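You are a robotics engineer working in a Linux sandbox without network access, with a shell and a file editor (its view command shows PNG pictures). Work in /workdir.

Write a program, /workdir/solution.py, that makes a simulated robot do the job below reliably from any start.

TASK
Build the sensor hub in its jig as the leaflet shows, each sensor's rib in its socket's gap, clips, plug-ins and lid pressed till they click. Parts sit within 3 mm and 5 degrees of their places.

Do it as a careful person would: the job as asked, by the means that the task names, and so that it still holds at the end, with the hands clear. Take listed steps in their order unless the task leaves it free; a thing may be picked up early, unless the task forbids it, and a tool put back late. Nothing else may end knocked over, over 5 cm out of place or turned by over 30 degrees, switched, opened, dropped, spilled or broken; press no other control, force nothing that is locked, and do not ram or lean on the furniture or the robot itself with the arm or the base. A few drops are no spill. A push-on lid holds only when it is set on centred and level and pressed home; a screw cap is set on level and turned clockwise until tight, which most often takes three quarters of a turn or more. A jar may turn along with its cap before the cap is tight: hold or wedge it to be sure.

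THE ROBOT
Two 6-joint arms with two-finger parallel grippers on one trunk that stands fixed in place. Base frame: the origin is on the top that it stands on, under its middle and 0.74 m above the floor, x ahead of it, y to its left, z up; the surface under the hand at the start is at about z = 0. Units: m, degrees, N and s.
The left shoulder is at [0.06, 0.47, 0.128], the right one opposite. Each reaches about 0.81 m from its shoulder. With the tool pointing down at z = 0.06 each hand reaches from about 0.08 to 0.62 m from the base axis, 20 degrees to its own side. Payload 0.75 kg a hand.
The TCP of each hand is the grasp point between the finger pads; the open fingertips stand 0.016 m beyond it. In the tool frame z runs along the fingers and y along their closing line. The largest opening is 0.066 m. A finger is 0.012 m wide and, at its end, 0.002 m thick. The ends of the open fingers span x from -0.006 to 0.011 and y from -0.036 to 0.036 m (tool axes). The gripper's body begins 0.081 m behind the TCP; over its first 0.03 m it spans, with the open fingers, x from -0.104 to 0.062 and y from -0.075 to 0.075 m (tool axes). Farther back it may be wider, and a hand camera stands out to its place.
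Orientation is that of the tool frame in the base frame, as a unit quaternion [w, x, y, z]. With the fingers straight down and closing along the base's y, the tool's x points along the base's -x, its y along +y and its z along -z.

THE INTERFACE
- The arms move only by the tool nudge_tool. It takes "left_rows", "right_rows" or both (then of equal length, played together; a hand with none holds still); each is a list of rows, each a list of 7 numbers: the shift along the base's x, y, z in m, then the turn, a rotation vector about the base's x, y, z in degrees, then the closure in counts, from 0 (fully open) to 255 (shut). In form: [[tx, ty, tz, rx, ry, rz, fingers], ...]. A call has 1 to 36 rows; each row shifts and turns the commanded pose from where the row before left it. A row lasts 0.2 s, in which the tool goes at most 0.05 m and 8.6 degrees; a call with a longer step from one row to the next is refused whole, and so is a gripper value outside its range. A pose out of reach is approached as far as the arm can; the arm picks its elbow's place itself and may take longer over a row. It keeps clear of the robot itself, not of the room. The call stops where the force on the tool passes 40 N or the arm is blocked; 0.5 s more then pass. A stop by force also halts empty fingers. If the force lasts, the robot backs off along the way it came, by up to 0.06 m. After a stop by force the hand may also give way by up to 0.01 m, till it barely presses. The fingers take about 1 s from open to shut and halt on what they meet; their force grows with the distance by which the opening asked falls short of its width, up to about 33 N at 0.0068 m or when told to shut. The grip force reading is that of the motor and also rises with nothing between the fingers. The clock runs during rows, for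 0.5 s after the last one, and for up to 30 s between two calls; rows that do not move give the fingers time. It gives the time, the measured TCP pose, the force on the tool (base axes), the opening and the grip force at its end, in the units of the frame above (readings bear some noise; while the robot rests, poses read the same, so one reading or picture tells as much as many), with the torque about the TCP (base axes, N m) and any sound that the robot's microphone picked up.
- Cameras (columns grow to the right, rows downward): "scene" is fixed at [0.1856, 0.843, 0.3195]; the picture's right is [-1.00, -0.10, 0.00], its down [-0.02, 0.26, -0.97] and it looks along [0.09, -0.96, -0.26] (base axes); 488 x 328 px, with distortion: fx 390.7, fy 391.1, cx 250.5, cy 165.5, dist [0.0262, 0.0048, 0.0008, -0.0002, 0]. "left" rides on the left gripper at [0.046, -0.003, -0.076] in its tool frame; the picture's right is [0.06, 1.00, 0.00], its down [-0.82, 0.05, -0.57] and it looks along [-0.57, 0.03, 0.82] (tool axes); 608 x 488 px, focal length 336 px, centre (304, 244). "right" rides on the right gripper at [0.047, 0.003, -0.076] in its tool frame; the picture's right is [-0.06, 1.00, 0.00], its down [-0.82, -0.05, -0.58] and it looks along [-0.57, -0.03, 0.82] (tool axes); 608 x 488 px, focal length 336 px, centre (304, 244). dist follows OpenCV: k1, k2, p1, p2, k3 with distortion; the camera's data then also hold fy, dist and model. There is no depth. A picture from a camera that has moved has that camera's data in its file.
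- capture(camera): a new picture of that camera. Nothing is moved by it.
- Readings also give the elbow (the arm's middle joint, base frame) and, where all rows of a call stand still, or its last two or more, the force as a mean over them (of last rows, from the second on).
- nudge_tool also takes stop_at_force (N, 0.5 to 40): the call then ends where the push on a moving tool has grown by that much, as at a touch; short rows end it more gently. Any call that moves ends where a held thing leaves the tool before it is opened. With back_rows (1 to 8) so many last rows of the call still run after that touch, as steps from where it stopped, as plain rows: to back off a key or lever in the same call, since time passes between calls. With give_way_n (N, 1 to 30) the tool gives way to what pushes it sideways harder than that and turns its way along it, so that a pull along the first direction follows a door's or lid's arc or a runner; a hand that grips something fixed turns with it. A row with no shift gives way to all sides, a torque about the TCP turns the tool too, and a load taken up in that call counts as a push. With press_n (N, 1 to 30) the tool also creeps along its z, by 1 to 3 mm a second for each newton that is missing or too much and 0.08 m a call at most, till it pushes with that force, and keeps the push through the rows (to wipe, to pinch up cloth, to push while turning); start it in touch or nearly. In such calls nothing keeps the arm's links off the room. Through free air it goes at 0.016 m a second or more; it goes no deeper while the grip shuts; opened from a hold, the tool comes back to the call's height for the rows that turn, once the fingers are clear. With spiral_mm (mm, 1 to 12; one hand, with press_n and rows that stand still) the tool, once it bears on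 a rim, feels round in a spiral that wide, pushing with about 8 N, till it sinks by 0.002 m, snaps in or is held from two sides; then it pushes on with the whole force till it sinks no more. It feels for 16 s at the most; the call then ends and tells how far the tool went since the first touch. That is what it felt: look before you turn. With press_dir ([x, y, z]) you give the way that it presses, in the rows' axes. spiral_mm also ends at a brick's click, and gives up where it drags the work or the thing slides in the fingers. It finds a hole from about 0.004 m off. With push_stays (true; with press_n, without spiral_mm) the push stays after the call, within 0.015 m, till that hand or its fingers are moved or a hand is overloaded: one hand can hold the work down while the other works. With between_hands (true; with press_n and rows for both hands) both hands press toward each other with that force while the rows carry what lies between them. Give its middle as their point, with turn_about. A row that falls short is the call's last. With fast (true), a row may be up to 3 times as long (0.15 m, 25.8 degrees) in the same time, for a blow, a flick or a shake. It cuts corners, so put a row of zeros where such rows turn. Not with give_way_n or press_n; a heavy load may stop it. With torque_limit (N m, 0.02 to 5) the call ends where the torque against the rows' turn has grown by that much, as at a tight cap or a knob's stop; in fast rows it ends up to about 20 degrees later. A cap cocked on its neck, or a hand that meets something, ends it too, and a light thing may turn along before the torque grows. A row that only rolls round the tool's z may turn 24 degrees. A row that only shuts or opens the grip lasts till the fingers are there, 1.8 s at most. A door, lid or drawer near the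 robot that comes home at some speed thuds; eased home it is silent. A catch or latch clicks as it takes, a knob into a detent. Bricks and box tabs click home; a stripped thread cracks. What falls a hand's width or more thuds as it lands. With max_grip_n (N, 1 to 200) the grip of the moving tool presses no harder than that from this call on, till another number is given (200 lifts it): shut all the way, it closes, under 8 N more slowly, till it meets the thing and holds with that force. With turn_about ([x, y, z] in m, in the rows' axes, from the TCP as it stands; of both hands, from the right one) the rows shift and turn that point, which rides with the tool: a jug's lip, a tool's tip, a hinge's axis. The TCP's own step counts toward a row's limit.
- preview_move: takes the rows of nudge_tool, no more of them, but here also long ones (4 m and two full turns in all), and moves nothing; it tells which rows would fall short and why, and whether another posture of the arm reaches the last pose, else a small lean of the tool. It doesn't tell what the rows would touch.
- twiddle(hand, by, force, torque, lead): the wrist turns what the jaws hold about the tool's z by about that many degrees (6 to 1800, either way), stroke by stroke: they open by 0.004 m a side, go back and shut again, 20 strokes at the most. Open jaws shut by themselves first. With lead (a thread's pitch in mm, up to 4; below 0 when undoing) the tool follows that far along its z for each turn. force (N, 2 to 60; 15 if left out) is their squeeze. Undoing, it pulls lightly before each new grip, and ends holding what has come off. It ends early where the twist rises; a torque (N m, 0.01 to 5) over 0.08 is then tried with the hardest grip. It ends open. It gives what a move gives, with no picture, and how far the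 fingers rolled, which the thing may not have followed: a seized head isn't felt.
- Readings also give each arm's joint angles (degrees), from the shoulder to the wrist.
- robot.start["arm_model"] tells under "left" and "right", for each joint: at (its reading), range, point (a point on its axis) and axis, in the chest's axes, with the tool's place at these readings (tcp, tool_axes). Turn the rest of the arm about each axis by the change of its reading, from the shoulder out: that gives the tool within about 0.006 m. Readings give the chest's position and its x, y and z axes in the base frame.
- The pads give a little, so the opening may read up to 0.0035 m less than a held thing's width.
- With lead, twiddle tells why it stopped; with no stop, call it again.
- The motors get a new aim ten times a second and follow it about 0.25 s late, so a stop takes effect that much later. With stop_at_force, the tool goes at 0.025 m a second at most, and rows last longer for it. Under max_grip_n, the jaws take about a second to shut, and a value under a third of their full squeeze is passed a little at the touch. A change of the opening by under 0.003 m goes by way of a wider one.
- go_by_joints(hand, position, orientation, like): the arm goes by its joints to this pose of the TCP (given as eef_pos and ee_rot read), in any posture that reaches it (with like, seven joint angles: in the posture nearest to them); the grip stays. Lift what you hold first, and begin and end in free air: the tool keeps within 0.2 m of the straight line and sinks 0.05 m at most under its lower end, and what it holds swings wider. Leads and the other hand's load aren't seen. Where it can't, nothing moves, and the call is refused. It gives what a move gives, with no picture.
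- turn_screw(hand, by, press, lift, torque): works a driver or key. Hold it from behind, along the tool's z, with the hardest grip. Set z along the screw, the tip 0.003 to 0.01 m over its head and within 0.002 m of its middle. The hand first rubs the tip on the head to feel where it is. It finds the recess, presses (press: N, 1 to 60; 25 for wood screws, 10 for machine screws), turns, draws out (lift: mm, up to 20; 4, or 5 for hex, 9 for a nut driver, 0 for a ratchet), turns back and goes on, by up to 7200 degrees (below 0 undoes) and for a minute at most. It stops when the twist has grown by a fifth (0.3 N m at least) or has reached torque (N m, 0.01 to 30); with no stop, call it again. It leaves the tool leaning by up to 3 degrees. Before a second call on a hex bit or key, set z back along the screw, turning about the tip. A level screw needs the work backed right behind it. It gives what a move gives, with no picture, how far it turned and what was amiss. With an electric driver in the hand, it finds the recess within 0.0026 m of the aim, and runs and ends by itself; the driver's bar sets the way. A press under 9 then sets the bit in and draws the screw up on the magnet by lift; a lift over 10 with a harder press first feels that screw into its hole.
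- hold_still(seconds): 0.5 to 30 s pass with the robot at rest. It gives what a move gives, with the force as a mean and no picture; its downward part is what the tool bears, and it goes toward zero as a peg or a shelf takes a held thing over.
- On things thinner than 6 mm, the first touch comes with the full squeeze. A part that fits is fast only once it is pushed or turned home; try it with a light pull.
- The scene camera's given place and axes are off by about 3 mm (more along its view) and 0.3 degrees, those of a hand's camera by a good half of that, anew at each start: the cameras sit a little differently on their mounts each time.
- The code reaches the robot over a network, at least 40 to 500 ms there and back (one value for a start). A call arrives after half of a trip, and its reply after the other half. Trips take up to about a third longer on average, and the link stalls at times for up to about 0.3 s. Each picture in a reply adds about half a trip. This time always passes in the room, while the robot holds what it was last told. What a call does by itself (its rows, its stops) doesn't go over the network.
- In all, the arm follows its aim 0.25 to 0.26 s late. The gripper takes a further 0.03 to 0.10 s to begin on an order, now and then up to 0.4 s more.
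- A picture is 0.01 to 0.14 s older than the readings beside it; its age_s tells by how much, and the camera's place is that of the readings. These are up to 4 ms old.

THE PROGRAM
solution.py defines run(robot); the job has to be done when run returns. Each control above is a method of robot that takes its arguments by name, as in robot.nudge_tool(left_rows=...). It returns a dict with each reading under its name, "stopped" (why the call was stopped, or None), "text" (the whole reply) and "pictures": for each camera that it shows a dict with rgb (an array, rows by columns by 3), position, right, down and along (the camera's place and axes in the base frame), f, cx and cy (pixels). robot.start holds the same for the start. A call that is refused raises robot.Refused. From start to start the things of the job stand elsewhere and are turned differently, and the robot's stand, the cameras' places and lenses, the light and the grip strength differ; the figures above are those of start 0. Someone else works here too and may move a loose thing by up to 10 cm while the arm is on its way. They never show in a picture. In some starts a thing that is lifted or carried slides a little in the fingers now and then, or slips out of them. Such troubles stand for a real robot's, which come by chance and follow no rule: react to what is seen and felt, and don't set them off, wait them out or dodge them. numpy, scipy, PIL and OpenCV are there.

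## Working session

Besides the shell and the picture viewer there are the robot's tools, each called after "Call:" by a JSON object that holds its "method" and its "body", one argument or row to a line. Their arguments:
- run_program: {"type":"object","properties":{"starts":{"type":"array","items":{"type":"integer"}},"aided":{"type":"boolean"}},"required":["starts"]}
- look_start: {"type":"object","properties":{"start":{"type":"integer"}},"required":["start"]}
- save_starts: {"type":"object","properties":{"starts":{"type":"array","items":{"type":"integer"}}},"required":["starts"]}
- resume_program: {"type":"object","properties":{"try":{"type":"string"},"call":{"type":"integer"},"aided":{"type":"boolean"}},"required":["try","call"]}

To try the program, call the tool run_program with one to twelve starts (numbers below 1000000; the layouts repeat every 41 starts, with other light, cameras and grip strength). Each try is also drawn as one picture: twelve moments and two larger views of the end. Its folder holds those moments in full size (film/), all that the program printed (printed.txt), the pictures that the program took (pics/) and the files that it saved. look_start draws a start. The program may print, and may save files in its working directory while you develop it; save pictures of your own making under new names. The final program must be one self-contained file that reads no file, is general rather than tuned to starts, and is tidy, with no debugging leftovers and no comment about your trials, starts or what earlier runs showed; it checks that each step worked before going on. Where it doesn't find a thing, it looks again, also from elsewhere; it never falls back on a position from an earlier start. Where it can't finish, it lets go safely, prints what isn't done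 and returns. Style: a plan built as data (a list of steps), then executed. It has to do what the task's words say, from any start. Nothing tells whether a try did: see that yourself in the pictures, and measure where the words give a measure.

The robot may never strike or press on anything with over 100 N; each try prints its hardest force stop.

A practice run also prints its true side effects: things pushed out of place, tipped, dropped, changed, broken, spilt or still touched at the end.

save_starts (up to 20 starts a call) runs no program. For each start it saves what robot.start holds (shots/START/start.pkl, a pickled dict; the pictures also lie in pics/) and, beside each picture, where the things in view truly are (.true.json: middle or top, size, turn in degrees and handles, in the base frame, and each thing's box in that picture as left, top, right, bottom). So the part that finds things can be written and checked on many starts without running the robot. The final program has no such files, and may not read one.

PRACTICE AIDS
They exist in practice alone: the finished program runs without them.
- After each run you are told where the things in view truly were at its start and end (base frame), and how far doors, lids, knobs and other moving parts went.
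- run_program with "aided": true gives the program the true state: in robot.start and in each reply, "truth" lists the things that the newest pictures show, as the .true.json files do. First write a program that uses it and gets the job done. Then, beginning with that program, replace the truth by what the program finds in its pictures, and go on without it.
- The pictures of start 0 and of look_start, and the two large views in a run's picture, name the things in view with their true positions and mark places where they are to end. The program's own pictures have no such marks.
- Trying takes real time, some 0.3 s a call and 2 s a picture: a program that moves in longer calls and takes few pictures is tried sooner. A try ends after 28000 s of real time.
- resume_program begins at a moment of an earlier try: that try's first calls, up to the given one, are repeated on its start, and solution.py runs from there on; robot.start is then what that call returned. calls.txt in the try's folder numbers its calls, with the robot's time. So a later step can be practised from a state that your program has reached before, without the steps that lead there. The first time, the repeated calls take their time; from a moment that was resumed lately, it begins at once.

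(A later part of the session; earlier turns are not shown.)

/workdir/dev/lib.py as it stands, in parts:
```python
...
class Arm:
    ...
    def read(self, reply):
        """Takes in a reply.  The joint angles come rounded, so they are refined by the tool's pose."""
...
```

```bash
cd /workdir && cat src/80_skills.py src/90_plan.py; cat dev/build.py dev/stub.py dev/devlog.py dev/ed.py dev/brief.py
```

```text
# ---------------------------------------------------------------------------- handling parts

ATTEMPTS = 8
LIGHT_PRESSES, FIRM_PRESSES = (5, 8), (11, 14, 17, 20)                              # N
DITHERS = [(0, 0), (0, 0), (1, 0), (-1, 0), (0, 0.8), (0, -0.8), (2, 0), (-2, 0)]     # mm along and across the pads


def in_place(part, goal):
    """Whether a part is within the task's limits of a pose."""
    turn = tilt_of(part.pose) if KINDS[part.name].turns > 2 else min(angle_between(part.pose, T) for T in alike(part.name, goal))
    return norm(part.middle - carry(goal, part.shape.middle)) < 3 * MM and turn < 5 * DEG


class Builder(Cell):
    """Carries out the steps of the plan."""

    def __init__(self, robot):
        super().__init__(robot)
        self.troubles = Setback, robot.Refused
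        self.busy_at = np.array(WORK_MIDDLE)

    @property
    def clicked(self):
        """Whether the last catch heard during this step took."""
        return self.sounds[-1:] == [True]

    def loose(self, *names):
        return [part for part in self.named(*names) if part not in self.fixed]

    def candidates(self, name, goal):
        """The loose parts of a kind, or only one that is in the goal's way; if none is known, they are looked for."""
        for turn in (0, 50):
            if not self.loose(name):
                self.take_stock(self.grand_tour(turn))
        if not self.loose(name):
            raise Impasse(f'no {name} is to be seen')
        return [part for part in self.loose(name) if norm((part.middle - goal[:3, 3])[:2]) < 0.025] or self.loose(name)

    def choose(self, name, goal):
        """The next move to make, the part that it moves, and whether it ends at the goal."""
        parts, rim = self.candidates(name, goal), RIMS.get(name, 0)
        self.busy_at = parts[0].middle
        plans = [(plan_move(self.arms, name, part.pose, goal, self.besides(part), rim), part, True) for part in parts]
        if min(cost_of(plan[0]) for plan in plans) > 9:
            plans += [(plan_detour(self.arms, name, part.pose, goal, self.besides(part), rim), part, False) for part in parts]
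        best = min(plans, key=lambda plan: cost_of(plan[0]))
        if best[0]:
            return best
        gap = lambda thing: thing.distance(self.busy_at, limit=0.07)
        for part in sorted(self.loose(*GRIPS), key=gap):
            move = gap(part) < 0.07 and plan_shift(self.arms, part, self.besides(part))
            if move:
                return move, part, False
        raise Setback(f'there is no way to grasp the {name}')

    def fetch(self, name, goal):
        """Takes hold of a part of that kind in a grasp that suits the goal; gives that move."""
        for _ in range(5):
            move, part, direct = self.choose(name, goal)
            self.busy_at = part.middle
            trace('MOVE', part.name, part.pose[:3, 3] / MM, move.arm.side, 'direct' * direct, move.cost, move.width / MM, np.round([np.arcsin(-s.tool[2, 0]) / DEG for s in move[4:]]))  #dev
            if self.approach(part, move):
                self.grasp(part, move, move.width - 3.5 * MM if direct else 0)
                if direct:
                    return move
                self.set_down(move.arm, move.end.tool @ move.hold, move.width + 2 * move.end.gap)
        raise Setback(f'the {name} will not lie so that it can be fitted')

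    def approach(self, part, move):
        """Looks at a part from just above it; tells whether it lies as the move was planned."""
        arm, planned = move.arm, move.start.tool @ move.hold
        self.park(self.other(arm))
        T = raised(move.start.tool, 0.02) @ frame((0, 0, -0.02))
        wide = min(move.width + 0.03, WIDEST)
        roomy = clearance(self.things, *arm.body(arm.joints_for(T)[0], wide), 0.01) > 0.005
        arm.open_to(wide if roomy and arm.allows(T, wide) else move.width + 2 * move.start.gap)
        if not self.travel(arm, T):
            raise Setback(f'the hand does not get to the {part.name}')
        found = self.refit([arm.look()], part, planned)
        if found.score < 0.55:
            self.things.remove(part)
            raise Setback(f'the {part.name} is not where it was')
        part.pose = found.pose
        return norm(part.middle - carry(planned, part.shape.middle)) < 4 * MM and angle_between(planned, part.pose) < 10 * DEG

    def grasp(self, part, move, thinnest):
        arm, T = move.arm, part.pose @ inverse(move.hold)
        arm.open_to(move.width + 2 * move.start.gap)
        above = raised(T, 0.016)
        arm.go(above, 0.008)
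        arm.home_in(above, move.start.gap / 4)
        arm.sink(T)
        trace('  lowered', -arm.miss(T) / MM)  #dev
        if norm(arm.miss(T)) > 4 * MM:
            raise Setback(f'the fingers do not get round the {part.name}')
        arm.bear(0)
        arm.open_to(0)
        offset = (inverse(arm.pose) @ part.pose - move.hold)[:3, 3]
        trace('  gripped', arm.opening / MM, move.width / MM, offset / MM)  #dev
        if not max(thinnest, 1.2 * MM) < arm.opening < move.width + 2 * MM:
            arm.open_to(move.width + 2 * move.start.gap)
            raise Setback(f'the fingers did not close on the {part.name}')
        arm.held, arm.hold = part, shifted(move.hold, offset * (1, 0, 1))
        self.things.remove(part)

    def carry_to(self, arm, pose):
        arm.go(raised(arm.pose, 0.02), 0.007)
        self.busy_at = pose[:3, 3]
        if not self.travel(arm, pose @ inverse(arm.hold)):
            raise Setback(f'the {arm.held.name} cannot be brought to its place')

    def sight_held(self, arm, view):
        """Learns how the part sits between the pads, where it may have slid or turned; gives it as a thing."""
        def settle(T, depth):
            doubt = np.array([4, 0.4, depth, 1, 6, 1]) * spread(1, 1, 1, 1)
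            return fit([view], arm.held.shape, T, doubt, (5, 3, 2), 3, view.tool @ arm.hold, self.things, axes)

        if arm.opening < MM:
            raise Setback(f'the {arm.held.name} has left the fingers')
        axes = view.tool[:3, :3]
        guesses = [view.tool @ frame(PAD, rot_y(turn * DEG)) @ frame(-PAD) @ arm.hold for turn in range(-20, 21, 4)]
        starts = search([view], arm.held.shape, guesses, 10 * MM, 0.7 * MM, plane=axes.T[::2])[:3]
        found = settle(view.tool @ arm.hold, 0.4)
        other = max((settle(T, 0.4) for _, T in starts), key=lambda found: found.score)
        if other.score > found.score + 0.04:
            found = other
        if norm(carry(found.pose - view.tool @ arm.hold, arm.held.shape.middle)) > 1.8 * MM or found.score < 0.6:
            found = max((settle(T, 2) for T in (found.pose, starts[0][1])), key=lambda found: found.score)
        trace('  held', found.score, found.count, twist_between(arm.hold, inverse(view.tool) @ found.pose) / spread(1, 1, 1, 1))  #dev
        trace_fit([view], arm.held.name, view.tool @ arm.hold, found.score, 'prior')  #dev
        trace_fit([view], arm.held.name, found.pose, found.score, 'held')  #dev
        if found.score > 0.55:
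            arm.hold = inverse(view.tool) @ found.pose
        return Thing(arm.held.name, view.tool @ arm.hold)

    def sight_anchor(self, view, anchor, *hiding):
        """Where the jig or the board is by this view, which makes up for what error the arm has left."""
        found = fit([view], anchor.shape, anchor.pose, spread(1, 0.5, 0.2, 0.5), (8, 4, 2), 4,
                    scene=self.besides(anchor) + list(hiding))
        trace('  anchor', found.score, found.count, twist_between(anchor.pose, found.pose) / spread(1, 1, 1, 1))  #dev
        trace_fit([view], anchor.name, found.pose, found.score, 'anchor')  #dev
        return found.pose if found.score > 0.4 else anchor.pose

    def let_go(self, arm, pose, opening):
        """Opens the fingers and draws them off a part, which is left at that pose."""
        part, arm.held = arm.held, None
        part.pose = pose
        self.things.append(part)
        arm.bear(0.5)
        arm.open_to(opening)
        arm.go(raised(arm.pose, 0.035), 0.009)
        return part

    def set_down(self, arm, pose, opening):
        self.carry_to(arm, raised(pose, 0.018))
        self.sight_held(arm, arm.look())
        T = pose @ inverse(arm.hold)
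        arm.home_in(raised(T, 0.01), 1.5 * MM)
        arm.sink(raised(T, 3 * MM))
        arm.lower(raised(T, -MM))
        self.let_go(arm, pose, opening)

    def line_up(self, arm, anchor, seat, above, dither):
        """Brings the held part that high over its seat, by eye; gives the tool's pose when it is home."""
        for _ in range(3):
            view = arm.look()
            held = self.sight_held(arm, view)
            home = self.sight_anchor(view, anchor, held) @ seat @ inverse(arm.hold)
            home = shifted(home, dither @ np.array([np.cross(UP, home[:3, 1]), home[:3, 1]]) * MM)
            miss = arm.miss(raised(home, above), arm.hold[:3, 3])
            steady = norm(miss) < 6 * MM and angle_between(arm.pose, home) < 2 * DEG
            arm.home_in(raised(home, above), 0.5 * MM, arm.hold[:3, 3])
            if steady:
                break
        return home

    def press(self, arm, forces, enough):
        """Bears on the held part harder and harder till that is enough; tells whether it was."""
        for newtons in forces:
            if enough() or not arm.bear(newtons, arm.hold[:3, 3]):
                break
            trace(f'  press{newtons}', -arm.miss(self.home, arm.hold[:3, 3]) / MM)  #dev
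        return enough()

    def push_in(self, arm, home, step):
        """Lowers the lined-up part and presses it no harder than it takes; tells whether it went in."""
        point = arm.hold[:3, 3]
        height = lambda: -arm.miss(home, point)[2] / MM
        self.home = home  #dev
        report = lambda tag: trace('  ' + tag, -arm.miss(home, point) / MM, twist_between(home, arm.pose)[3:] / DEG)  #dev
        report('hover')  #dev
        if step.entry > 8:
            arm.lower(raised(home, (step.entry - 6) * MM), point)
            report('enter')  #dev
            if not self.press(arm, (2, 4), lambda: height() < step.entry - 2):
                return False
            arm.lower(raised(shifted(home, -arm.miss(home, point) * (0.5, 0.5, 0)), -MM), point)
        else:
            arm.lower(home, point)
        report('down')  #dev
        if not step.clicks:
            return self.press(arm, (2, 5), lambda: height() < 1.5) or height() < step.entry / 3
        is_home = lambda: self.clicked or height() < -3
        if not self.press(arm, LIGHT_PRESSES, is_home) and height() < max(step.entry - 1, 3.3):
            self.press(arm, FIRM_PRESSES, is_home)
        return self.clicked

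    def insert(self, arm, anchor, goal, step):
        """Brings the held part home; one that already stands in its place is first just pressed."""
        self.home = arm.pose  #dev
        if step.clicks and in_place(arm.held, raised(goal, MM)):
            if self.press(arm, LIGHT_PRESSES + FIRM_PRESSES[:2], lambda: self.clicked):
                return
        self.carry_to(arm, raised(goal, (step.entry + 16) * MM))
        for dither in DITHERS:
            home = self.line_up(arm, anchor, inverse(anchor.pose) @ goal, (step.entry + 4) * MM, dither)
            if self.push_in(arm, home, step):
                return
            arm.go(raised(home, (step.entry + 9) * MM), 0.004)
        raise Setback(f'the {step.part} will not go in')

    def inspect(self, arm, anchor, part):
        """Looks whether a part that was just let go is in its seat."""
        view = arm.look()
        seat = self.sight_anchor(view, anchor) @ inverse(anchor.pose) @ part.pose
        found = fit([view], part.shape, seat, spread(1, 0.7, 1, 2), (8, 4, 2), 3, scene=self.besides(part))
        trace_fit([view], part.name, found.pose, found.score, 'placed')  #dev
        trace('PLACED', part.name, found.score, twist_between(seat, found.pose) / spread(1, 1, 1, 1))  #dev
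        if found.score < 0.45 or not in_place(Thing(part.name, found.pose), seat):
            raise Setback(f'the {part.name} does not seem to sit in its place')
        if part.name == 'board':
            part.pose = nudged(part.pose, twist_between(seat, found.pose) * (1, 1, 0, 0, 0, 1))

    def install(self, step, anchor, goal):
        move = self.fetch(step.part, goal)
        arm, goal = move.arm, move.end.tool @ move.hold
        self.insert(arm, anchor, goal, step)
        part = self.let_go(arm, goal, move.width + 2 * min(move.end.gap, 3.5 * MM))
        arm.open_to(move.width + 0.03)
        self.inspect(arm, anchor, part)

    def empty_hands(self):
        """Puts back what is held, and lifts the hands."""
        for arm in self.arms:
            if arm.held:
                arm.open_to(0)
                if arm.opening < MM:
                    self.busy_at, arm.held = arm.pose[:3, 3] * (1, 1, 0), None
                elif self.clicked:
                    self.let_go(arm, arm.pose @ arm.hold, arm.opening + 6 * MM)
                else:
                    self.set_down(arm, arm.held.pose, arm.opening + 6 * MM)
            if arm.pose[2, 3] < 0.1:
                arm.go(raised(arm.pose, 0.04), 0.008)

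    def carry_out(self, step):
        """Works at a step till a part is seen to sit in its place and, where it should, was heard to click."""
        anchor = self.named(step.on)[0]
        goal = anchor.pose @ frame(np.array(step.at) * MM)
        fitted = lambda: [part for part in self.loose(step.part) if in_place(part, goal) and (self.clicked or not step.clicks)]
        self.sounds.clear()
        for attempt in range(ATTEMPTS):
            try:
                if attempt:
                    self.empty_hands()
                    self.take_stock(self.look_round(self.busy_at))
                if not fitted():
                    self.install(step, anchor, goal)
                if fitted():
                    self.fixed += fitted()
                    return
            except self.troubles as setback:
                print(f'Trying again: {setback}')
                trace('SETBACK', setback)  #dev
        raise Impasse(f'the {step.part} could not be fitted')

    def withdraw(self):
        for action in [self.empty_hands] + [functools.partial(self.park, arm) for arm in self.arms]:
            try:
                action()
            except self.troubles as setback:
                print(f'While withdrawing: {setback}')
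# ---------------------------------------------------------------------------- the plan

# A part, what it goes on, where (mm), how far above that it first meets its stud or socket, and whether it clicks home.
Step = namedtuple('Step', 'part on at entry clicks')
BOARD_LEVEL = FLOOR + SPACER_HEIGHT
PLAN = [
    *[Step('spacer', 'jig', (*stud, FLOOR), 24, False) for stud in STUDS],
    Step('board', 'jig', (0, 0, BOARD_LEVEL), 11, False),
    *[Step('clip', 'jig', (*stud, BOARD_LEVEL + BOARD_THICKNESS), 9.5, True) for stud in STUDS],
    *[Step('relay', 'board', (*socket, BOARD_THICKNESS), RIMS['relay'], True) for socket in RELAY_SOCKETS],
    Step('fuse', 'board', (*FUSE_SOCKET, BOARD_THICKNESS), RIMS['fuse'], True),
    Step('block', 'board', (*BLOCK_SOCKET, BOARD_THICKNESS), RIMS['block'], True),
    *[Step('sensor', 'board', (*socket, BOARD_THICKNESS), RIMS['sensor'], True) for socket in SENSOR_SOCKETS],
    Step('lid', 'jig', (0, 0, 14), 6.4, True),
]


def run(robot):
    builder, left = Builder(robot), list(PLAN)
    builder, left = restore(robot) or (builder, left)  #dev
    try:
        if robot.start['time_s'] > 1: builder.survey = int  #dev
        builder.survey()
        while left:
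            checkpoint(builder, left)  #dev
            builder.carry_out(left[0])
            del left[0]
        print('The hub is built.')
    except (Impasse, *builder.troubles) as reason:
        print(f'Stopped: {reason}. Not fitted: ' + ', '.join(step.part for step in left))
    checkpoint(builder, left)  #dev
    builder.withdraw()
import glob,sys
def build(out='/workdir/dev/lib.py'):
    s='\n\n'.join(open(f).read() for f in sorted(glob.glob('/workdir/src/*.py')))
    open(out,'w').write(s); return s
if __name__=='__main__': build()
import os, sys
os.environ['OPENBLAS_NUM_THREADS'] = '1'
sys.path.insert(0, '/workdir/dev')
from lib import run
import os,time,pickle,numpy as np
np.set_printoptions(suppress=True,precision=2,linewidth=200)
LIVE='_start' in os.getcwd()
START=int(os.getcwd().split('_start')[-1].split('_')[0].split('/')[0]) if LIVE else 0
LOG=open('log.txt','a') if LIVE else None
QUIET=False; N=[0]; CALLS=[0]; T0=time.time()
def fmt(x): return f'{x:.3g}' if isinstance(x,(float,np.floating)) else str(x)
def trace(*a):
    if LIVE or not QUIET: print(*map(fmt,a),file=LOG,flush=True)
def trace_preview(text,n):
    CALLS[0]+=1; trace(f'    c{CALLS[0]} preview',n,text.split('short:')[-1][:120])
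def trace_move(arm,rows,options=None):
    CALLS[0]+=1; r=arm.reply; extra=[l for l in r['text'].split('\n') if not l.startswith(('time_s','left_','right_','chest','stops so far','left joints','right joints'))]
    trace(f'    c{CALLS[0]} t{r["time_s"]} r{time.time()-T0:.0f}',arm.side[0],len(rows),(arm.pose[:3,3]*1e3).round(1),'F',arm.force,'o',round(arm.opening*1e3,1),r[arm.side+'_gripper_force'],options or '',*extra)
def trace_view(view,reply):
    picture=view.picture
    CALLS[0]+=1; a=view.arm; view.id=N[0]; N[0]+=1
    with open('views.pkl','ab') as f: pickle.dump(dict(id=view.id,side=a.side,picture=picture,q=view.q,opening=view.opening,error=a.error,mount=a.mount,call=CALLS[0]),f)
    trace(f'    c{CALLS[0]} view',view.id,*[l for l in reply['text'].splitlines() if 'heard' in l])
def trace_fit(views,name,pose,score,tag=''):
    if LIVE:
        with open('fits.pkl','ab') as f: pickle.dump(dict(ids=[getattr(v,'id',-1) for v in views],name=name,pose=pose,score=score,tag=tag),f)
def checkpoint(builder,label):
    if not LIVE: return
    arms=builder.arms; robot=arms[0].robot; t=max(a.reply['time_s'] for a in arms)
    for a in arms: a.robot=None
    import copy
    b=copy.copy(builder); b.troubles=None; left=label; label=left[0] if left else 'end'
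    with open(f'state_{CALLS[0]}.pkl','wb') as f: pickle.dump((b,N[0],left),f)
    for a in arms: a.robot=robot
    with open('states.txt','a') as f: print(CALLS[0],t,label,file=f)
    trace('CHECKPOINT',CALLS[0],label)
def restore(robot):
    import glob
    if robot.start['time_s']<1:
        pickle.dump(robot.start,open('start.pkl','wb')); return None
    run,call=open('/workdir/dev/resume.txt').read().split()
    d=glob.glob(f'/workdir/runs/{run}*_start{START}')[0]
    os.system(f'cp {d}/start.pkl .')
    b,N[0],left=pickle.load(open(f'{d}/state_{call}.pkl','rb')); CALLS[0]=int(call)
    for a in b.arms: a.robot=robot
    import lib; b.troubles=lib.Setback,robot.Refused
    return b,lib.PLAN[len(lib.PLAN)-len(left):]
import glob
def path(p): return glob.glob(f'/workdir/src/*{p}*.py')[0]
def sub(p,*pairs):
    p=path(p); s=open(p).read()
    for a,b in pairs:
        assert s.count(a)==1,(p,s.count(a),a); s=s.replace(a,b)
    open(p,'w').write(s)
def cut(p,a,b,new):
    """replace from a up to (not including) b"""
    p=path(p); s=open(p).read(); assert s.count(a)==1,(p,s.count(a),a); i=s.index(a); j=s.index(b,i+len(a)) if b else len(s)
    open(p,'w').write(s[:i]+new+s[j:])
def add(p,new): open(path(p),'a').write(new)
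import sys,re,glob
import numpy as np
args=[a for a in sys.argv[1:] if a[0]!='-']; ALL='-a' in sys.argv
def vec(l): return np.array(re.findall(r'\[([^\]]*)\]',l)[0].split(),float)
dirs=[d for a in args for d in sorted(glob.glob(f'/workdir/runs/{a}' if 'start' in a else f'/workdir/runs/{a}_start*'))]
for d in dirs:
    print('==',d.split('/')[-1]); line=''; odd=False; n=0; ok=''
    for l in list(open(d+'/log.txt'))+['CHECKPOINT end']:
        l=re.sub(r' +',' ',l.strip()).replace('[ ','[').replace(' ]',']'); raw=l.split(' '); l=re.sub(r'(\.\d)\d+',r'\1',l)
        w=l.split(' ')
        if w[0]=='CHECKPOINT':
            if ALL or odd or n>2: print(line)
            elif n: ok+=f' {line.split()[1] if "BODY" not in line.split()[1] else line.split()[2]}'[:3]+str(n)*(n>1)
            line=w[1]; odd=False; n=0
        elif w[0]=='MOVE': line+=' '+w[1]+' '+l.split('] ',1)[1].replace('direct','D').replace('left','L').replace('right','R').replace('. ',' ').replace('.]',']')
        elif w[0]=='gripped': line+=' g'+w[1]
        elif w[0]=='held':
            v=vec(l)
            if float(raw[1])<.6 or np.abs(v[:3]).max()>2.5 or abs(v[4])>7: line+=f' SLID{raw[1]}{v[[0,2,4]].tolist()}'.replace(',',''); odd=True
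        elif w[0]=='hover': n+=1; line+=' |'
        elif w[0] in('enter','down') : line+=' '+w[0][0]+l[len(w[0])+1:].split('] ')[0]+']'
        elif w[0].startswith('press'): line+=' p%.1f'%vec(l)[2]
        elif w[0]=='PLACED': line+=' => '+raw[2]+' '+' '.join(w[3:6])
        elif w[0]=='SETBACK': line+=' '+l[:70]; odd=True
        elif w[0]=='tight': line+=' TIGHT'+w[2]*1; odd|=float(w[2])<min(float(w[3]),8)
        elif w[0]=='arrived' and np.abs(vec(l)).max()>10: line+=' ARR'+l[8:]; odd=True
        if 'heard' in l: s=l.split('heard: ')[1].split(' stop')[0].upper(); line+=' '+s; odd|=s.strip()!='SNAP'
        if 'stopped' in l and w[0]!='SETBACK': line+=' STOP'; odd=True
        if 'preview' not in l:
            if 'body' in l and not line.endswith('BODY'): line+=' BODY'; odd=True
            if 'stretched' in l and not line.endswith('STRETCH'): line+=' STRETCH'; odd=True
    print('  plain:',ok)
```

```bash
cd /workdir && cat dev/tools.py dev/fits.py dev/pics.py dev/sheet.py dev/refine.py; python3 dev/brief.py 016_start105 016_start110 016_start111 016_start109 | cut -c1-900
```

```text
import os; os.environ['OPENBLAS_NUM_THREADS']='1'
import sys,pickle,json,time,glob,copy; sys.path.insert(0,'/workdir/dev')
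import build; build.build('/workdir/dev/offlib.py')
from offlib import *
import offlib as lib, devlog
from mont import mont
from sheet import zoom
def stream(f):
    out=[]
    if not os.path.exists(f): return out
    with open(f,'rb') as h:
        while True:
            try: out.append(pickle.load(h))
            except (EOFError,pickle.UnpicklingError): return out
def folder(run): return run if '/' in run else sorted(glob.glob(f'/workdir/runs/*{run}'))[-1]
def loadrun(run,frozen=True,ids=None):
    """arms, views; frozen: each view keeps the calibration of its time"""
    d=folder(run); R=type('R',(),dict(start=pickle.load(open(d+'/start.pkl','rb'))))
    arms={s:Arm(R,s,[]) for s in ('left','right')}; views={}
    for e in stream(d+'/views.pkl'):
        if ids is not None and e['id'] not in ids: continue
        a=arms[e['side']]
        if frozen: a=copy.copy(a); a.set_error(e['error']); a.mount=e['mount']
        v=View(e['picture'],a,e['q'],e['opening']); v.id=e['id']; views[v.id]=v
    return arms,views
def overlay(view,items,scale=2,crop=None,gamma=.7,text='',mask=False,size=None,pad=.65,dots=5):
    items=[(SHAPES[s] if isinstance(s,str) else s,T) for s,T in items]
    if crop=='auto':
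        px=view.project(carry(items[0][1],items[0][0].corners)); c=(px.min(0)+px.max(0))/2; r=min(330,max(20,(px.max(0)-px.min(0)).max()*pad))
        if r==330: c=np.array([304,244])
        crop=(c[0]-r,c[1]-r,c[0]+r,c[1]+r)
    if crop is None: crop=(0,0,608,488)
    if size: scale=size/(crop[2]-crop[0])
    A=np.array([[scale,0,-crop[0]*scale],[0,scale,-crop[1]*scale]],float)
    a=(255*(view.rgb[...,::-1]/255.)**gamma).astype(np.uint8)
    if mask: a[view.clear==0,2]=120
    a=cv2.warpAffine(a,A,(int(round((crop[2]-crop[0])*scale)),int(round((crop[3]-crop[1])*scale))),flags=cv2.INTER_CUBIC)
    for (shape,T),col in zip(items,itertools.cycle([(0,0,255),(0,255,255),(255,0,255),(255,255,0)])):
        o=shape.outline(carry(inverse(T),view.eye),dots/scale/view.f,1.3/view.f)
        for u in view.project(carry(T,o.points))@A[:,:2].T+A[:,2]:
            if abs(u).max()<5000: cv2.circle(a,(int(u[0]*16),int(u[1]*16)),10,col,-1,cv2.LINE_AA,4)
    cv2.putText(a,text,(3,12),0,0.42,(0,0,0),3); cv2.putText(a,text,(3,12),0,0.42,(0,255,255)); return a
def tw(t): return np.r_[t[:3]/MM,t[3:]/DEG]
def show(T): return np.r_[T[:3,3]/MM,heading(T[:3,0])/DEG,tilt_of(T)/DEG].round(1)
def bundle(make,P,free,views,poses,doubt,rounds=3,reach=2.5,pitch=3,sig=1.0,**k):
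    P=dict(P); P0=dict(P); priors=list(poses); poses=list(poses)
    for it in range(rounds):
        sh=Shape(make(P)); d=[]
        for n in free:
            Q=dict(P); Q[n]+=0.01; d.append((Shape(make(Q)).ends-sh.ends)/0.01)
        nf=len(free); H=np.eye(nf)/sig**2; g=np.array([P0[n]-P[n] for n in free])/sig**2; sc=[]
        for i,v in enumerate(views):
            f=fit([v],sh,poses[i],doubt,(reach,),pitch,prior=priors[i],**k); poses[i]=T=f.pose; sc.append(f.score)
            e=Edges(v,sh,T,pitch,**k)
            if len(e)<6: continue
            e.match(T,reach); m,J=e.misses(T); w=e.weight/(1+(m/(.5*reach))**2)**2
            o=e.outline; Jp=np.array([(((D[o.edge,0]*(1-o.along[:,None])+D[o.edge,1]*o.along[:,None])@T[:3,:3].T)*J[:,:3]).sum(1) for D in d]).T
            S=np.diag(doubt**-2.); A=np.linalg.inv((J.T*w)@J+S); B=(Jp.T*w)@J
            H+=(Jp.T*w)@Jp-B@A@B.T; g+=Jp.T@(w*m)-B@A@(J.T@(w*m)+S@twist_between(T,priors[i]))
        for n,x in zip(free,np.linalg.solve(H,g)): P[n]+=x
    sd=np.sqrt(np.diag(np.linalg.inv(H)))
    print('scores',np.array(sc)); print(', '.join(f'{n}={P[n]:.2f}'+(f'(±{s:.1f})' if s>.15 else '') for n,s in zip(free,sd)))
    return P,poses
def calrun(s):
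    A,V=loadrun(f'008_start{s}',False); C,J=pickle.load(open(f'/workdir/v/cal{s}.pkl','rb'))
    for k,a in A.items(): a.set_error(C[k][0]); a.mount=C[k][1]
    for v in V.values(): v.refresh()
    return list(A.values()),list(V.values()),Thing('jig',J)
def bigrun(s):
    arms,views,jig=calrun(s)
    for a in arms: a.cast=colour_cast([v for v in views if v.arm is a])
    f=f'/workdir/v/big{s}.pkl'
    if not os.path.exists(f):
        things=[jig,Thing('mast',np.eye(4))]+[Thing('foot',frame(a.shoulder*(1,1,0))) for a in arms]
        for n,z in (('lid',.05),('board',.003),('tray',.007)): things+=find_large(views,n,z,KINDS[n].count,things)
        things+=find_large(views,'leaflet',0,1,things,lambda p:carry(inverse(jig.pose),p)[...,1]>0)
        recalibrate(arms,views,things,(4,2,2))
        pickle.dump(([a.error for a in arms],[(t.name,t.pose) for t in things]),open(f,'wb'))
        print(s,*[f'{x.name}{show(x.pose)}' for x in things[6:]])
    E,T=pickle.load(open(f,'rb'))
    for a,e in zip(arms,E): a.set_error(e)
    for v in views: v.refresh()
    return arms,views,[Thing(*t) for t in T]
def state(run,call):
    sys.modules['lib']=lib
    return pickle.load(open(folder(run)+f'/state_{call}.pkl','rb'))[0]
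from tools import *
def sheet(run,tags,names=None,ids=None,size=200,cols=7,pad=.9,limit=35,every=1,out='../v/a.png',pred=None):
    F=[f for f in stream(folder(run)+'/fits.pkl') if f['tag'] in tags and (not names or f['name'] in names) and (not ids or f['ids'][-1] in ids) and (not pred or pred(f))][::every][:limit]
    _,V=loadrun(run,ids={i for f in F for i in f['ids']})
    ims=[overlay(V[i],[(f['name'],f['pose'])],crop='auto',size=size,pad=pad,text=f"{i} {f['tag']} {f['score']:.2f}") for f in F for i in f['ids'][-2:] if i in V]
    if out: mont(ims,out,cols)
    return ims
if __name__=='__main__': eval('sheet('+sys.argv[1]+')')
from tools import *
def pics(run,ids,scale=.75,cols=3,out='../v/a.png'):
    _,V=loadrun(run,ids=set(ids))
    mont([overlay(V[i],[],scale=scale,text=str(i)) for i in ids],out,cols)
if __name__=='__main__': pics(sys.argv[1],[int(x) for x in sys.argv[2:]])
import sys,pickle,cv2,numpy as np
sys.path.insert(0,'/workdir/dev')
from mont import mont
def load(run): return pickle.load(open(f'/workdir/runs/{run}/log.pkl','rb'))
def sheet(L,tags,crop,cols,scale,out='/workdir/v/a.png',gamma=0.8):
    ims=[]
    for i,e in enumerate(L):
        if e['tag'] in tags or i in tags:
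            a=e['pic']['rgb'][crop[1]:crop[3],crop[0]:crop[2],::-1][::-1,::-1]
            a=(255*(a/255.)**gamma).astype(np.uint8).copy(); cv2.putText(a,str(i),(2,10),0,0.35,(0,255,255)); ims.append(a)
    mont(ims,out,cols,scale)
def zoom(rgb,crop,scale,out='/workdir/v/a.png',gamma=0.7,tick=20):
    a=rgb[crop[1]:crop[3],crop[0]:crop[2],::-1]
    a=(255*(a/255.)**gamma).astype(np.uint8)
    a=cv2.resize(a,None,fx=scale,fy=scale,interpolation=cv2.INTER_CUBIC)
    for x in range(-(-crop[0]//tick)*tick,crop[2],tick):
        u=int((x-crop[0]+.5)*scale); cv2.line(a,(u,0),(u,6),(0,255,255)); cv2.putText(a,str(x),(u-10,18),0,0.35,(0,255,255))
    for y in range(-(-crop[1]//tick)*tick,crop[3],tick):
        u=int((y-crop[1]+.5)*scale); cv2.line(a,(0,u),(6,u),(0,255,255)); cv2.putText(a,str(y),(8,u+4),0,0.35,(0,255,255))
    if out: cv2.imwrite(out,a)
    return a
from tools import *
def gather(runs,name,tags,least=0.5,pred=None,limit=40):
    views,poses=[],[]
    for r in runs:
        F=[f for f in stream(folder(r)+'/fits.pkl') if f['tag'] in tags and f['name']==name and f['score']>least and (not pred or pred(f))]
        _,V=loadrun(r,ids={f['ids'][0] for f in F})
        for f in F:
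            v=V.get(f['ids'][0])
            if v is not None and norm(v.eye-f['pose'][:3,3])<.2: views.append(v); poses.append(f['pose'])
    k=max(1,len(views)//limit)
    return views[::k],poses[::k]
def level(T,z):
    return frame(np.r_[T[:2,3],z],rot_z(heading(T[:,0])))
def rested(T):
    return level(T,0.004 if T[2,3]>.002 else 0)
def showfit(make,P,views,poses,n=10,size=280,pad=.8):
    k=max(1,len(views)//n)
    return [overlay(v,[(Shape(make(P)),T)],crop='auto',size=size,pad=pad,dots=8) for v,T in list(zip(views,poses))[::k][:n]]
def firstheld(runs,name):
    out=[]
    for r in runs:
        F=[f for f in stream(folder(r)+'/fits.pkl') if f['tag'] in('prior','refit')]
        F=[b for a,b in zip(F,F[1:]) if a['tag']=='refit' and b['tag']=='prior' and b['name']==name]
        _,V=loadrun(r,ids={f['ids'][0] for f in F})
        out+=[(V[f['ids'][0]],f['pose']) for f in F]
    return [list(x) for x in zip(*out)]
== 016_start105
557 sensor L D 0.7 20 [0 0] g18.9 | d[0.2 -2.8 3.7] p3.6 p3.4 | d[-0.6 -0.6 2.4] p1.1 p1.0 p0.9 p0.8 p0.8 p0.7 | d[0.7 -0.8 3.1] p2.7 p2.4 p0.1 p0.0 p0.0 p-0.0 | d[0.7 -0.8 2.5] p1.6 p0.0 p-0.0 p-0.0 p-0.1 p-0.1 | d[1.0 -2.1 2.8] p2.5 p2.4 p2.3 p2.0 p1.8 p1.6 | d[0.0 -0.5 1.8] p1.1 p-0.2 p-0.3 p-0.4 p-0.4 p-0.5 | d[0.7 -2.2 3.0] p2.8 p2.6 p2.5 p2.2 p2.1 p2.1 | d[0.8 -0.7 2.4] p1.5 p-0.2 p-0.3 p-0.4 p-0.5 p-0.5 SETBACK the sensor will not go in sensor R D 0.7 20 [-0 -0] g18.9 | d[0.2 -0.3 2.5] SNAP p-0.1 => 0.699 [-0.2 -0.1 0.2
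770 sensor L D 1.2 10 [-0 0] g8.9 | d[-0.4 0.1 1.4] p0.7 p0.7 p0.6 p0.6 p0.5 p0.5 | d[0.9 -0.6 1.4] p0.2 p0.2 SNAP p0.1 POP => 0.757 [-0.0 -0.3 0.0 sensor L D 1.2 10 [-0 0] g8.9 p-1.2 p-1.2 p-1.3 p-1.2 | d[0.1 -0.9 2.7] SNAP p-1.1 => 0.759 [-0.1 0.0 -0.0
865 sensor R D 1.2 10 [-0 -0] g8.9 | d[-0.2 0.3 1.9] p0.6 p0.4 p0.2 p0.1 p0.0 p0.0 | d[0.1 -0.0 2.0] p0.6 p0.3 p0.1 p0.1 p0.0 p0.0 | d[0.3 -0.1 2.7] p0.4 p0.2 p0.0 p0.0 p-0.0 p-0.1 | d[-0.0 -1.1 1.0] p0.7 p0.6 p0.4 p0.4 p0.3 p0.2 | d[0.2 -0.3 1.4] p0.2 p0.2 p0.2 p0.1 p0.0 p-0.0 | d[0.4 -0.1 1.3] p0.0 p-0.1 p-0.2 p-0.3 SNAP p-0.4 POP => 0.757 [-0.2 0.4 0.0 sensor L D 1.2 10 [0 0] g8.9 SNAP p-1.1 => 0.8 [-0.1 -0.2 -0.1
  plain:  sp sp sp sp bo cl cl cl cl re re fu bl se li
== 016_start110
74 spacer L D 0.7 12.7 [0 -0] SETBACK the spacer is not where it was spacer L D 0.7 12.7 [-0 -0] g11.8 | e[0.1 -0.4 18.1] d[0.1 -0.7 0.4] => 0.858 [0.0 -0.4 0.1
450 relay L D 0.4 15 [-0 0] SETBACK the fingers do not get round the relay relay R D 0.5 15 [10 10] g13.8 | d[1.0 0.4 5.8] p3.9 p3.4 SNAP p-0.1 => 0.875 [0.0 -0.2 -0.0
589 fuse R 11.2 19 [2 2] g18.2 fuse R D 7.0 19 [-38 50] g18.2 SLID0.898[-0.8 -0.1 -7.9] | d[0.6 0.4 4.6] p3.7 SNAP p-0.1 => 0.855 [0.3 -0.1 0.1
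667 sensor R D 0.9 20 [0 0] g18.9 | d[0.3 -0.5 2.5] p2.5 p2.4 p2.2 p2.1 p2.1 p2.1 | d[-1.2 -0.8 0.9] p1.0 p0.9 p0.9 p0.9 p0.9 p0.8 | d[-1.0 0.1 2.4] p2.3 p2.2 p2.0 p1.9 p1.9 p1.8 | d[0.3 0.3 2.8] p1.1 p0.7 p0.6 p0.6 p0.4 p0.5 | d[-1.2 0.3 1.1] p1.0 p0.9 p0.8 p0.9 p0.8 p0.9 | d[0. -0.7 0.4] p0.6 p0.6 p0.5 p0.4 p0.4 p0.5 | d[-1.3 0.1 3.0] p2.8 p2.6 p2.6 p2.2 p2.1 p2.1 | d[0.0 0.8 3.8] p0.9 p0.9 p0.8 p0.8 p0.7 p0.7 SETBACK the sensor will not go in sensor R D 0.9 20 [0 0] g18.9 | d[0.3 -0.0 4.3] p0.8 SNAP p0.4 POP => 0.819 [-0.0 -0.3 0.5 sensor L D 0.7 20 [-0 -0] g18.9 p-0.6 p-0.5 p-0.6 p-0.5 | d[-0.3 0.5 1.8] p1.4 p1.4 p1.3 p1.0 p1.0 p0.9 | d[-0.3 -0.3 1.0] p0.0 p-0.0 p-0.0 SNAP p-0.1 POP => 0.787 [0.4 0.1 -0.1 sensor L D 0.7 20 [0 -0] g18.9 SNAP p-1.6 => 0.746 [0.3 -0.0 0.0
948 sensor L D 1.3 10 [0 0] g9 | d[-0.2 0.9 1.0] p0.9 p0.8 p0.8 p0.7 p0.6 p0.6 | d[-0.1 -0.0 1.1] p0.5 p0.5 p0.4 SNAP p0.4 POP => 0.746 [0.3 -0.4 0.1 sensor L D 1.2 10 [0 0] g9 SNAP p-1.4 => 0.76 [-0.0 -0.0 -0.1
1045 sensor L D 2.9 10 [20 20] SETBACK the fingers do not get round the sensor sensor L D 2.9 10 [20 20] g9 | d[0.5 0.7 2.1] SNAP p0.9 => 0.727 [0.0 -0.1 0.1
  plain:  sp sp sp bo cl cl cl cl re bl se li
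== 016_start111
154 spacer L D 1.3 12.7 [0 -0] g14.7 SETBACK the fingers did not close on the spacer spacer L D 1.4 12.7 [0 -0] SETBACK the spacer is not where it was spacer L D 1.4 12.7 [-0 -0] g11.4 | e[-1.1 1.6 17.6] d[-0.9 1.2 1.9] p1.0 => 0.842 [-0.4 0.1 -0.0
378 clip L D 0.8 13 [-0 -0] g11.7 ARR[-4.7 -0.2 -10.8] | e[0.3 -0.8 7.9] p5.1 d[0.4 0.0 1.8] p1.4 SNAP p0.5 => 0.805 [-0.0 0.2 0.8
471 relay R 9.8 20 [-0 -0] g18.9 SLID0.87[1.8 -0.4 -15.3] relay R D 7.5 20 [-40 50] g18.9 SLID0.888[-0.5 4.8 10.5] | d[0.8 2.7 4.6] p4.4 p3.9 p3.7 p3.6 p3.5 p3.4 | d[-0.0 -0.6 4.9] p4.6 p4.5 p4.2 p4.1 p3.9 p2.7 SLID0.887[-0.4 -3.3 -0.9] | d[1.3 1.4 5.2] p5.0 p5.0 | d[1.5 0.4 5.3] p5.2 p5.0 | d[0.1 -0.3 5.3] p5.1 p4.7 p4.7 p4.4 p4.2 p3.5 | d[1.4 1.1 5.5] p5.5 p5.4 | d[0.7 0.2 5.8] p5.6 p5.2 | d[2.0 0.1 -0.0] p-0.6 p-0.9 p-1.1 p-1.3 p-1.4 p-1.6 SETBACK the relay will not go in SLID0.86[1.6 -5.0 -0.9] relay R D 7.5 20 [-40 50] g18.9 SLID0.759[2.2 -0.2 9.3] | d[0.9 0.8 4.5] p-0.7 p-2.2 p-2.3 p-2.5 p-2.9 p-3.0 | d[-0.4 -0.1 2.5] p-1.6 p-1.9 p-2.0 p-2.2 p-2.3 p-2.5 | d[0.5 -0.4 1.1] p-1.5 p-2.1 p-2.4 p-2.6 p-2.6 p-2.8 | d[0.0 0.0 3.1] p-1.7 p-2.1 p-2.2 p-2.3 p-2.5 p-2.7 | d[0.6 0.6 3.0] p-2.8 p-3.3 | d[-0.3 0.1 0.2] p-1.4 p-1.7 p-2.0 p-2.0 p-2.3 p-2.6 | d[1.0 -0.9 4.3] p3.8 p3.7 p-1.8 p-2.6 p-
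1205 fuse R 3.0 25.2 [-8 -8] g20.7 fuse R D 7.0 19 [48 -40] g17.7 SLID0.911[4.9 -0.2 13.6] | d[1.2 0.1 2.0] p-0.5 p-1.0 p-1.4 p-1.4 p-2.2 p-2.3 | d[0.8 -0.1 2.1] p-0.6 p-0.9 p-1.0 p-1.2 p-1.4 p-1.9 | d[-0.4 0.6 5.4] p5.3 p5.0 p4.9 p-1.0 p-1.1 p-1.7 | d[0.5 0.1 2.5] p-0.4 p-1.1 p-1.3 p-1.4 p-1.6 p-1.7 | d[1.0 -0.0 -0.1] p-1.4 p-1.5 p-1.6 p-1.8 p-2.0 p-2.3 | d[0.1 0.7 2.7] p-0.3 p-0.7 p-1.2 p-1.3 p-1.3 p-1.4 | d[0.2 0.8 5.3] p5.3 p5.0 p-1.0 p-1.8 p-1.7 p-2.2 | d[0.7 -0.3 2.6] p-0.4 p-1.1 p-1.2 p-1.2 p-1.5 p-3.8 SETBACK the fuse will not go in fuse R D 7.0 19 [48 -40] g18 SLID0.895[3.8 1.3 12.4] | d[-0.9 -0.7 3.2] p3.0 p2.9 p2.8 p2.6 p-4.7 | d[-0.4 0.2 2.1] p1.9 p1.8 p1.7 p1.5 p-5.0 | d[-1.4 0.6 2.0] p0.7 SNAP p-2.4 => 0.673 [0.3 0.3 -0.0
1471 sensor R D 0.8 20 [-0 0] g18.9 | d[-1.7 -0.7 -0.5] p-1.5 p-1.7 p-1.7 p-1.8 SNAP p-1.8 POP => 0.704 [-0.4 -0.4 -0.2 sensor L D 0.7 20 [0 -0] SNAP g18.9 => 0.781 [0.5 -0.1 0.0
1542 sensor R D 1.2 10 [-0 -0] g9 | d[-0.3 -0.4 1.5] p1.3 p1.3 p1.1 p1.1 p1.0 p0.9 | d[0.6 2.1 3.2] p1.5 p1.5 p1.3 p1.2 p1.2 p1.1 | d[0.1 0.5 1.4] p1.4 p1.3 p1.2 p1.2 p1.0 p0.9 | d[-0.1 0.1 1.7] p1.6 p1.5 p1.4 p1.3 p1.3 p1.3 | d[-0.0 -0.0 2.7] p1.2 p1.0 p0.9 p0.9 p0.8 p0.8 | d[0.4 0.6 1.3] p1.2 p1.1 p1.0 p0.9 p0.9 p0.7 | d[0.3 -1.2 4.0] p3.8 p3.7 | d[-0.1 -0.6 1.3] p1.0 p1.0 p0.9 p0.9 p0.8 p0.9 SETBACK the sensor will not go in sensor R D 1.2 10 [-0 -0] g8.7 | d[1.2 -0.0 3.1] SNAP p0.8 POP => 0.865 [-0.0 0.3 -0.3 sensor R D 1.2 10 [-0 -0] g8.7 SNAP p-1.2 POP SNAP => 0.767 [-0.1 0.0 -0.1
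  plain:  sp sp sp bo cl cl cl re bl se se li
== 016_start109
631 block R D 1.2 14.1 [-10 -10] g12.9 ARR[-1.6 2.3 11.1] | d[-0.9 -1.1 0.5] p0.3 p0.3 p0.3 p0.4 p0.2 p0.2 | SNAP d[0.3 0.0 0.7] => 0.764 [-0.1 0.0 0.1
  plain:  sp sp sp sp bo cl cl cl cl re re fu se se se se li
```

```bash
cd /workdir && for r in 105 110 111; do echo == $r; grep -n -B7 -A2 "pop" runs/016_start$r/log.txt | cut -c1-150 | head -48; done
```

```text
== 105
1490-  down [ 0.9  -0.63  1.48] [-0.27 -0.06 -0.01]
1491-    c818 t1143.2 r1210 l 4 [245.8  13.8  48.9] F [ 0.8 -3.1 11.4] o 8.9 33.5 
1492-  press5 [ 0.8  -0.42  0.26]
1493-    c819 t1144.6 r1212 l 4 [245.6  14.   48.9] F [-0.5  0.6 11.5] o 8.9 32.6 
1494-  press8 [ 0.62 -0.19  0.26]
1495-    c820 t1145.9 r1215 l 4 [245.6  14.1  48.8] F [ 0.2 -0.9 14.1] o 8.9 33.5  heard: snap
1496-  press11 [ 0.62 -0.09  0.15]
1497:    c821 t1147.3 r1218 l 4 [245.5  14.3  49.1] F [0.  0.2 2.6] o 8.9 32.4  heard: pop
1498-    c822 t1148.4 r1222 l 2 [247.2  14.9  49.5] F [-0.3  2.6  0.4] o 16.7 0.1 
1499-    c823 t1150.0 r1223 l 5 [245.9  15.3  82.6] F [ 0.1 -0.9 -3. ] o 16.7 0.1 
--
1764-  press8 [ 0.46 -0.22 -0.1 ]
1765-    c962 t1332.6 r1449 r 4 [245.8  -8.6  49.9] F [ 1.   2.4 18. ] o 8.9 33.1 
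1766-  press11 [ 0.48 -0.18 -0.22]
1767-    c963 t1334.0 r1452 r 4 [245.8  -8.5  49.8] F [ 1.   3.4 20.3] o 8.9 32.9 
1768-  press14 [ 0.47 -0.09 -0.31]
1769-    c964 t1335.4 r1455 r 4 [245.8  -8.6  49.7] F [ 2.3  5.3 22.8] o 8.9 33  heard: snap
1770-  press17 [ 0.44 -0.13 -0.43]
1771:    c965 t1336.7 r1457 r 4 [245.7  -8.6  50.3] F [0.6 2.5 5.7] o 8.9 32.7  heard: pop
1772-    c966 t1338.7 r1460 r 2 [245.7  -8.9  50.6] F [-0.5 -2.4 -0.9] o 16.7 0 
1773-    c967 t1340.3 r1461 r 5 [245.   -7.9  84.4] F [ 0.1  1.4 -3.5] o 16.7 0 
== 110
1529-  hover [0.35 0.05 6.88] [ 0.28 -0.07  0.14]
1530-    c865 t1251.1 r1326 r 4 [297.3  39.7  53.7] F [0.6 0.6 1.5] o 18.9 32.9 
1531-  down [ 0.31 -0.08  4.39] [ 0.2  -0.01 -0.25]
1532-    c866 t1252.5 r1328 r 4 [296.2  38.9  50.1] F [-1.4 -3.4  1.5] o 18.9 32.9 
1533-  press5 [-0.89 -1.03  0.84]
1534-    c867 t1253.9 r1331 r 4 [296.6  39.   49.7] F [ 0.3 -0.5  6.4] o 18.9 32.8  heard: snap
1535-  press8 [-0.46 -0.89  0.45]
1536:    c868 t1255.3 r1335 r 4 [296.4  39.1  49.9] F [0.3 0.1 1.6] o 18.9 33.4  heard: pop
1537-    c869 t1256.5 r1338 r 2 [296.2  39.7  50. ] F [3.  7.5 3.4] o 26.6 0 
1538-    c870 t1258.1 r1340 r 5 [295.9  39.5  84.6] F [ 0.2  1.5 -2.5] o 26.9 0 
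--
1628-  press5 [-0.44  0.    0.05]
1629-    c918 t1342.7 r1432 l 4 [302.5  42.1  49. ] F [ 3.7 -5.  14.6] o 18.9 33.6 
1630-  press8 [-0.54  0.1  -0.05]
1631-    c919 t1344.1 r1435 l 4 [302.5  42.1  49. ] F [ 0.1 -1.2 15.3] o 18.9 32.9 
1632-  press11 [-0.51  0.08 -0.04]
1633-    c920 t1345.5 r1439 l 4 [302.5  42.2  48.9] F [ 1.2 -1.4 16.5] o 18.9 32.7  heard: snap
1634-  press14 [-0.52  0.21 -0.14]
1635:    c921 t1346.9 r1443 l 4 [302.4  42.3  49.3] F [-0.5  0.8  2.4] o 18.9 33.3  heard: pop
1636-    c922 t1348.1 r1444 l 2 [302.   42.7  49.3] F [-0.8  1.8  0.6] o 26.9 0.1 
1637-    c923 t1349.7 r1445 l 5 [302.5  43.4  83.7] F [ 0.2 -1.2 -3.7] o 26.9 0 
--
1752-  press5 [-0.21  0.02  0.59]
1753-    c989 t1446.8 r1525 l 4 [299.6  16.7  49.2] F [-1.6  3.7 10. ] o 9 33 
1754-  press8 [-0.31  0.13  0.58]
1755-    c990 t1448.2 r1528 l 4 [299.6  16.7  49.1] F [-0.9  2.4 14.7] o 9 32.9 
1756-  press11 [-0.31  0.13  0.47]
1757-    c991 t1449.6 r1531 l 4 [299.6  16.7  49.1] F [ 0.  -0.5 17.4] o 9 33  heard: snap
1758-  press14 [-0.33  0.07  0.47]
1759:    c992 t1451.0 r1535 l 4 [299.7  16.6  49.6] F [ 1.3 -2.3  4.3] o 9 32.9  heard: pop
1760-    c993 t1452.7 r1539 l 2 [301.5  17.2  49.7] F [0.3 0.7 0.6] o 16.6 0 
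1761-    c994 t1454.3 r1541 l 5 [301.4  16.9  83.6] F [ 0.8 -0.5 -3. ] o 16.6 0 
== 111
2966-  press8 [-2.11 -0.82 -1.75]
2967-    c1510 t2478.4 r2402 r 4 [281.4  38.   49.1] F [ 2.7  5.3 17.2] o 18.9 32.8 
2968-  press11 [-2.19 -0.9  -1.77]
2969-    c1511 t2479.9 r2405 r 4 [281.3  38.   49. ] F [ 1.8  3.6 19.3] o 18.9 33.3 
2970-  press14 [-2.29 -0.9  -1.86]
2971-    c1512 t2481.4 r2408 r 4 [281.1  38.   49. ] F [ 2.1  4.3 22.8] o 18.9 32.9  heard: snap
2972-  press17 [-2.51 -0.86 -1.89]
2973:    c1513 t2482.9 r2412 r 4 [280.8  37.1  49.6] F [-0.9 -2.5 -0.5] o 18.9 33.1  heard: pop
2974-    c1514 t2484.2 r2415 r 2 [279.5  39.   49.4] F [2.1 2.3 2.9] o 26.7 0.1 
2975-    c1515 t2485.9 r2417 r 5 [279.8  38.   82.8] F [ 0.   1.2 -2.7] o 26.7 0 
--
3363-   miss [ 0.26 -0.19  1.24] [-0.26 -0.16 -0.07]
3364-  hover [-0.26  0.19  6.36] [0.26 0.16 0.07]
3365-    c1725 t2803.8 r2701 r 4 [288.4  21.7  51.5] F [-0.8 -0.9  1.7] o 8.7 33.4 
3366-  down [ 1.28 -0.07  3.18] [ 0.22  0.17 -0.16]
3367-    c1726 t2805.3 r2704 r 4 [287.5  21.2  49.2] F [-2.3 -2.8  4.7] o 8.7 33.3  heard: snap
3368-  press5 [ 0.35 -0.74  0.88]
3369-    c1727 t2806.8 r2707 r 4 [287.4  21.   49.4] F [-1.8 -4.6  0. ] o 8.7 32.8 
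3370:    c1728 t2808.1 r2708 r 2 [287.3  20.9  49.5] F [-2.  -3.9 -0.7] o 16.8 0  heard: pop
3371-    c1729 t2809.8 r2708 r 5 [288.2  21.4  83. ] F [ 1.5  2.1 -3.6] o 16.8 0 
3372-    c1730 t2811.1 r2709 r 2 [288.6  21.7  84.1] F [ 1.1  1.  -2.5] o 39.9 0 
--
3410-    c1753 t2868.9 r2732 r 3 [287.5  20.   51.2] F [-0.3  0.5  1.3] o 20.7 0 
3411-  lowered [-0.27 -0.    0.09]
3412-    c1754 t2870.5 r2733 r 4 [288.2  19.4  50.1] F [1.9 3.7 0.6] o 20.7 0.1 
3413-    c1755 t2871.8 r2734 r 2 [287.8  20.1  50.3] F [1.7 3.7 0.4] o 8.7 33.3 
3414-  gripped 8.7 10 [ 0.13 -0.03 -0.83]
3415-    c1756 t2873.2 r2736 r 4 [287.7  20.2  49. ] F [ 2.4  4.5 13.1] o 8.7 33  heard: snap
3416-  press5 [-0.05  0.27 -1.29]
3417:    c1757 t2874.8 r2739 r 4 [287.8  20.3  49.1] F [2.  3.6 8.5] o 8.7 33  heard: pop
3418-    c1758 t2876.0 r2742 r 2 [285.7  21.4  49.2] F [1.2 3.5 8. ] o 16.5 0.2  heard: snap
3419-    c1759 t2877.7 r2744 r 5 [286.   20.5  81.9] F [-0.1  1.2 -3.7] o 16.8 0 
```

```bash
cd /workdir && cat > dev/build.py <<'E'
import glob,sys
def build(out='/workdir/dev/lib.py'):
    s='\n\n'.join(open(f).read() for f in sorted(glob.glob('/workdir/src/*.py')))
    open(out,'w').write(s); return s
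def final():
    s=''.join(l for l in build().splitlines(True) if not l.rstrip().endswith('#dev'))
    compile(s,'solution.py','exec'); open('/workdir/solution.py','w').write(s)
if __name__=='__main__': final() if 'final' in sys.argv else build()
E
cd dev && python3 fits.py "'016_start105',['found','refit','held','placed'],['block'],size=300,cols=5,pad=1.0"; grep -n "block" ../runs/016_start105/log.txt | cut -c1-160
```

```text
148:  spot [ 75. -56.   0.] 7 {'block': 0.76}
944:CHECKPOINT 509 Step(part='block', on='board', at=(-20, -32, 1.6), entry=5.9, clicks=True)
962:MOVE block [ 75.48 -65.35   0.  ] left direct 0.496 25 [-0.  0.]
969:  refit block 1 0.754 [ 1.33 -0.2   0.1   0.01 -0.15 -0.03]
1017:PLACED block 0.861 [ 0.16  0.11 -0.25  0.13 -0.44  0.21]
```

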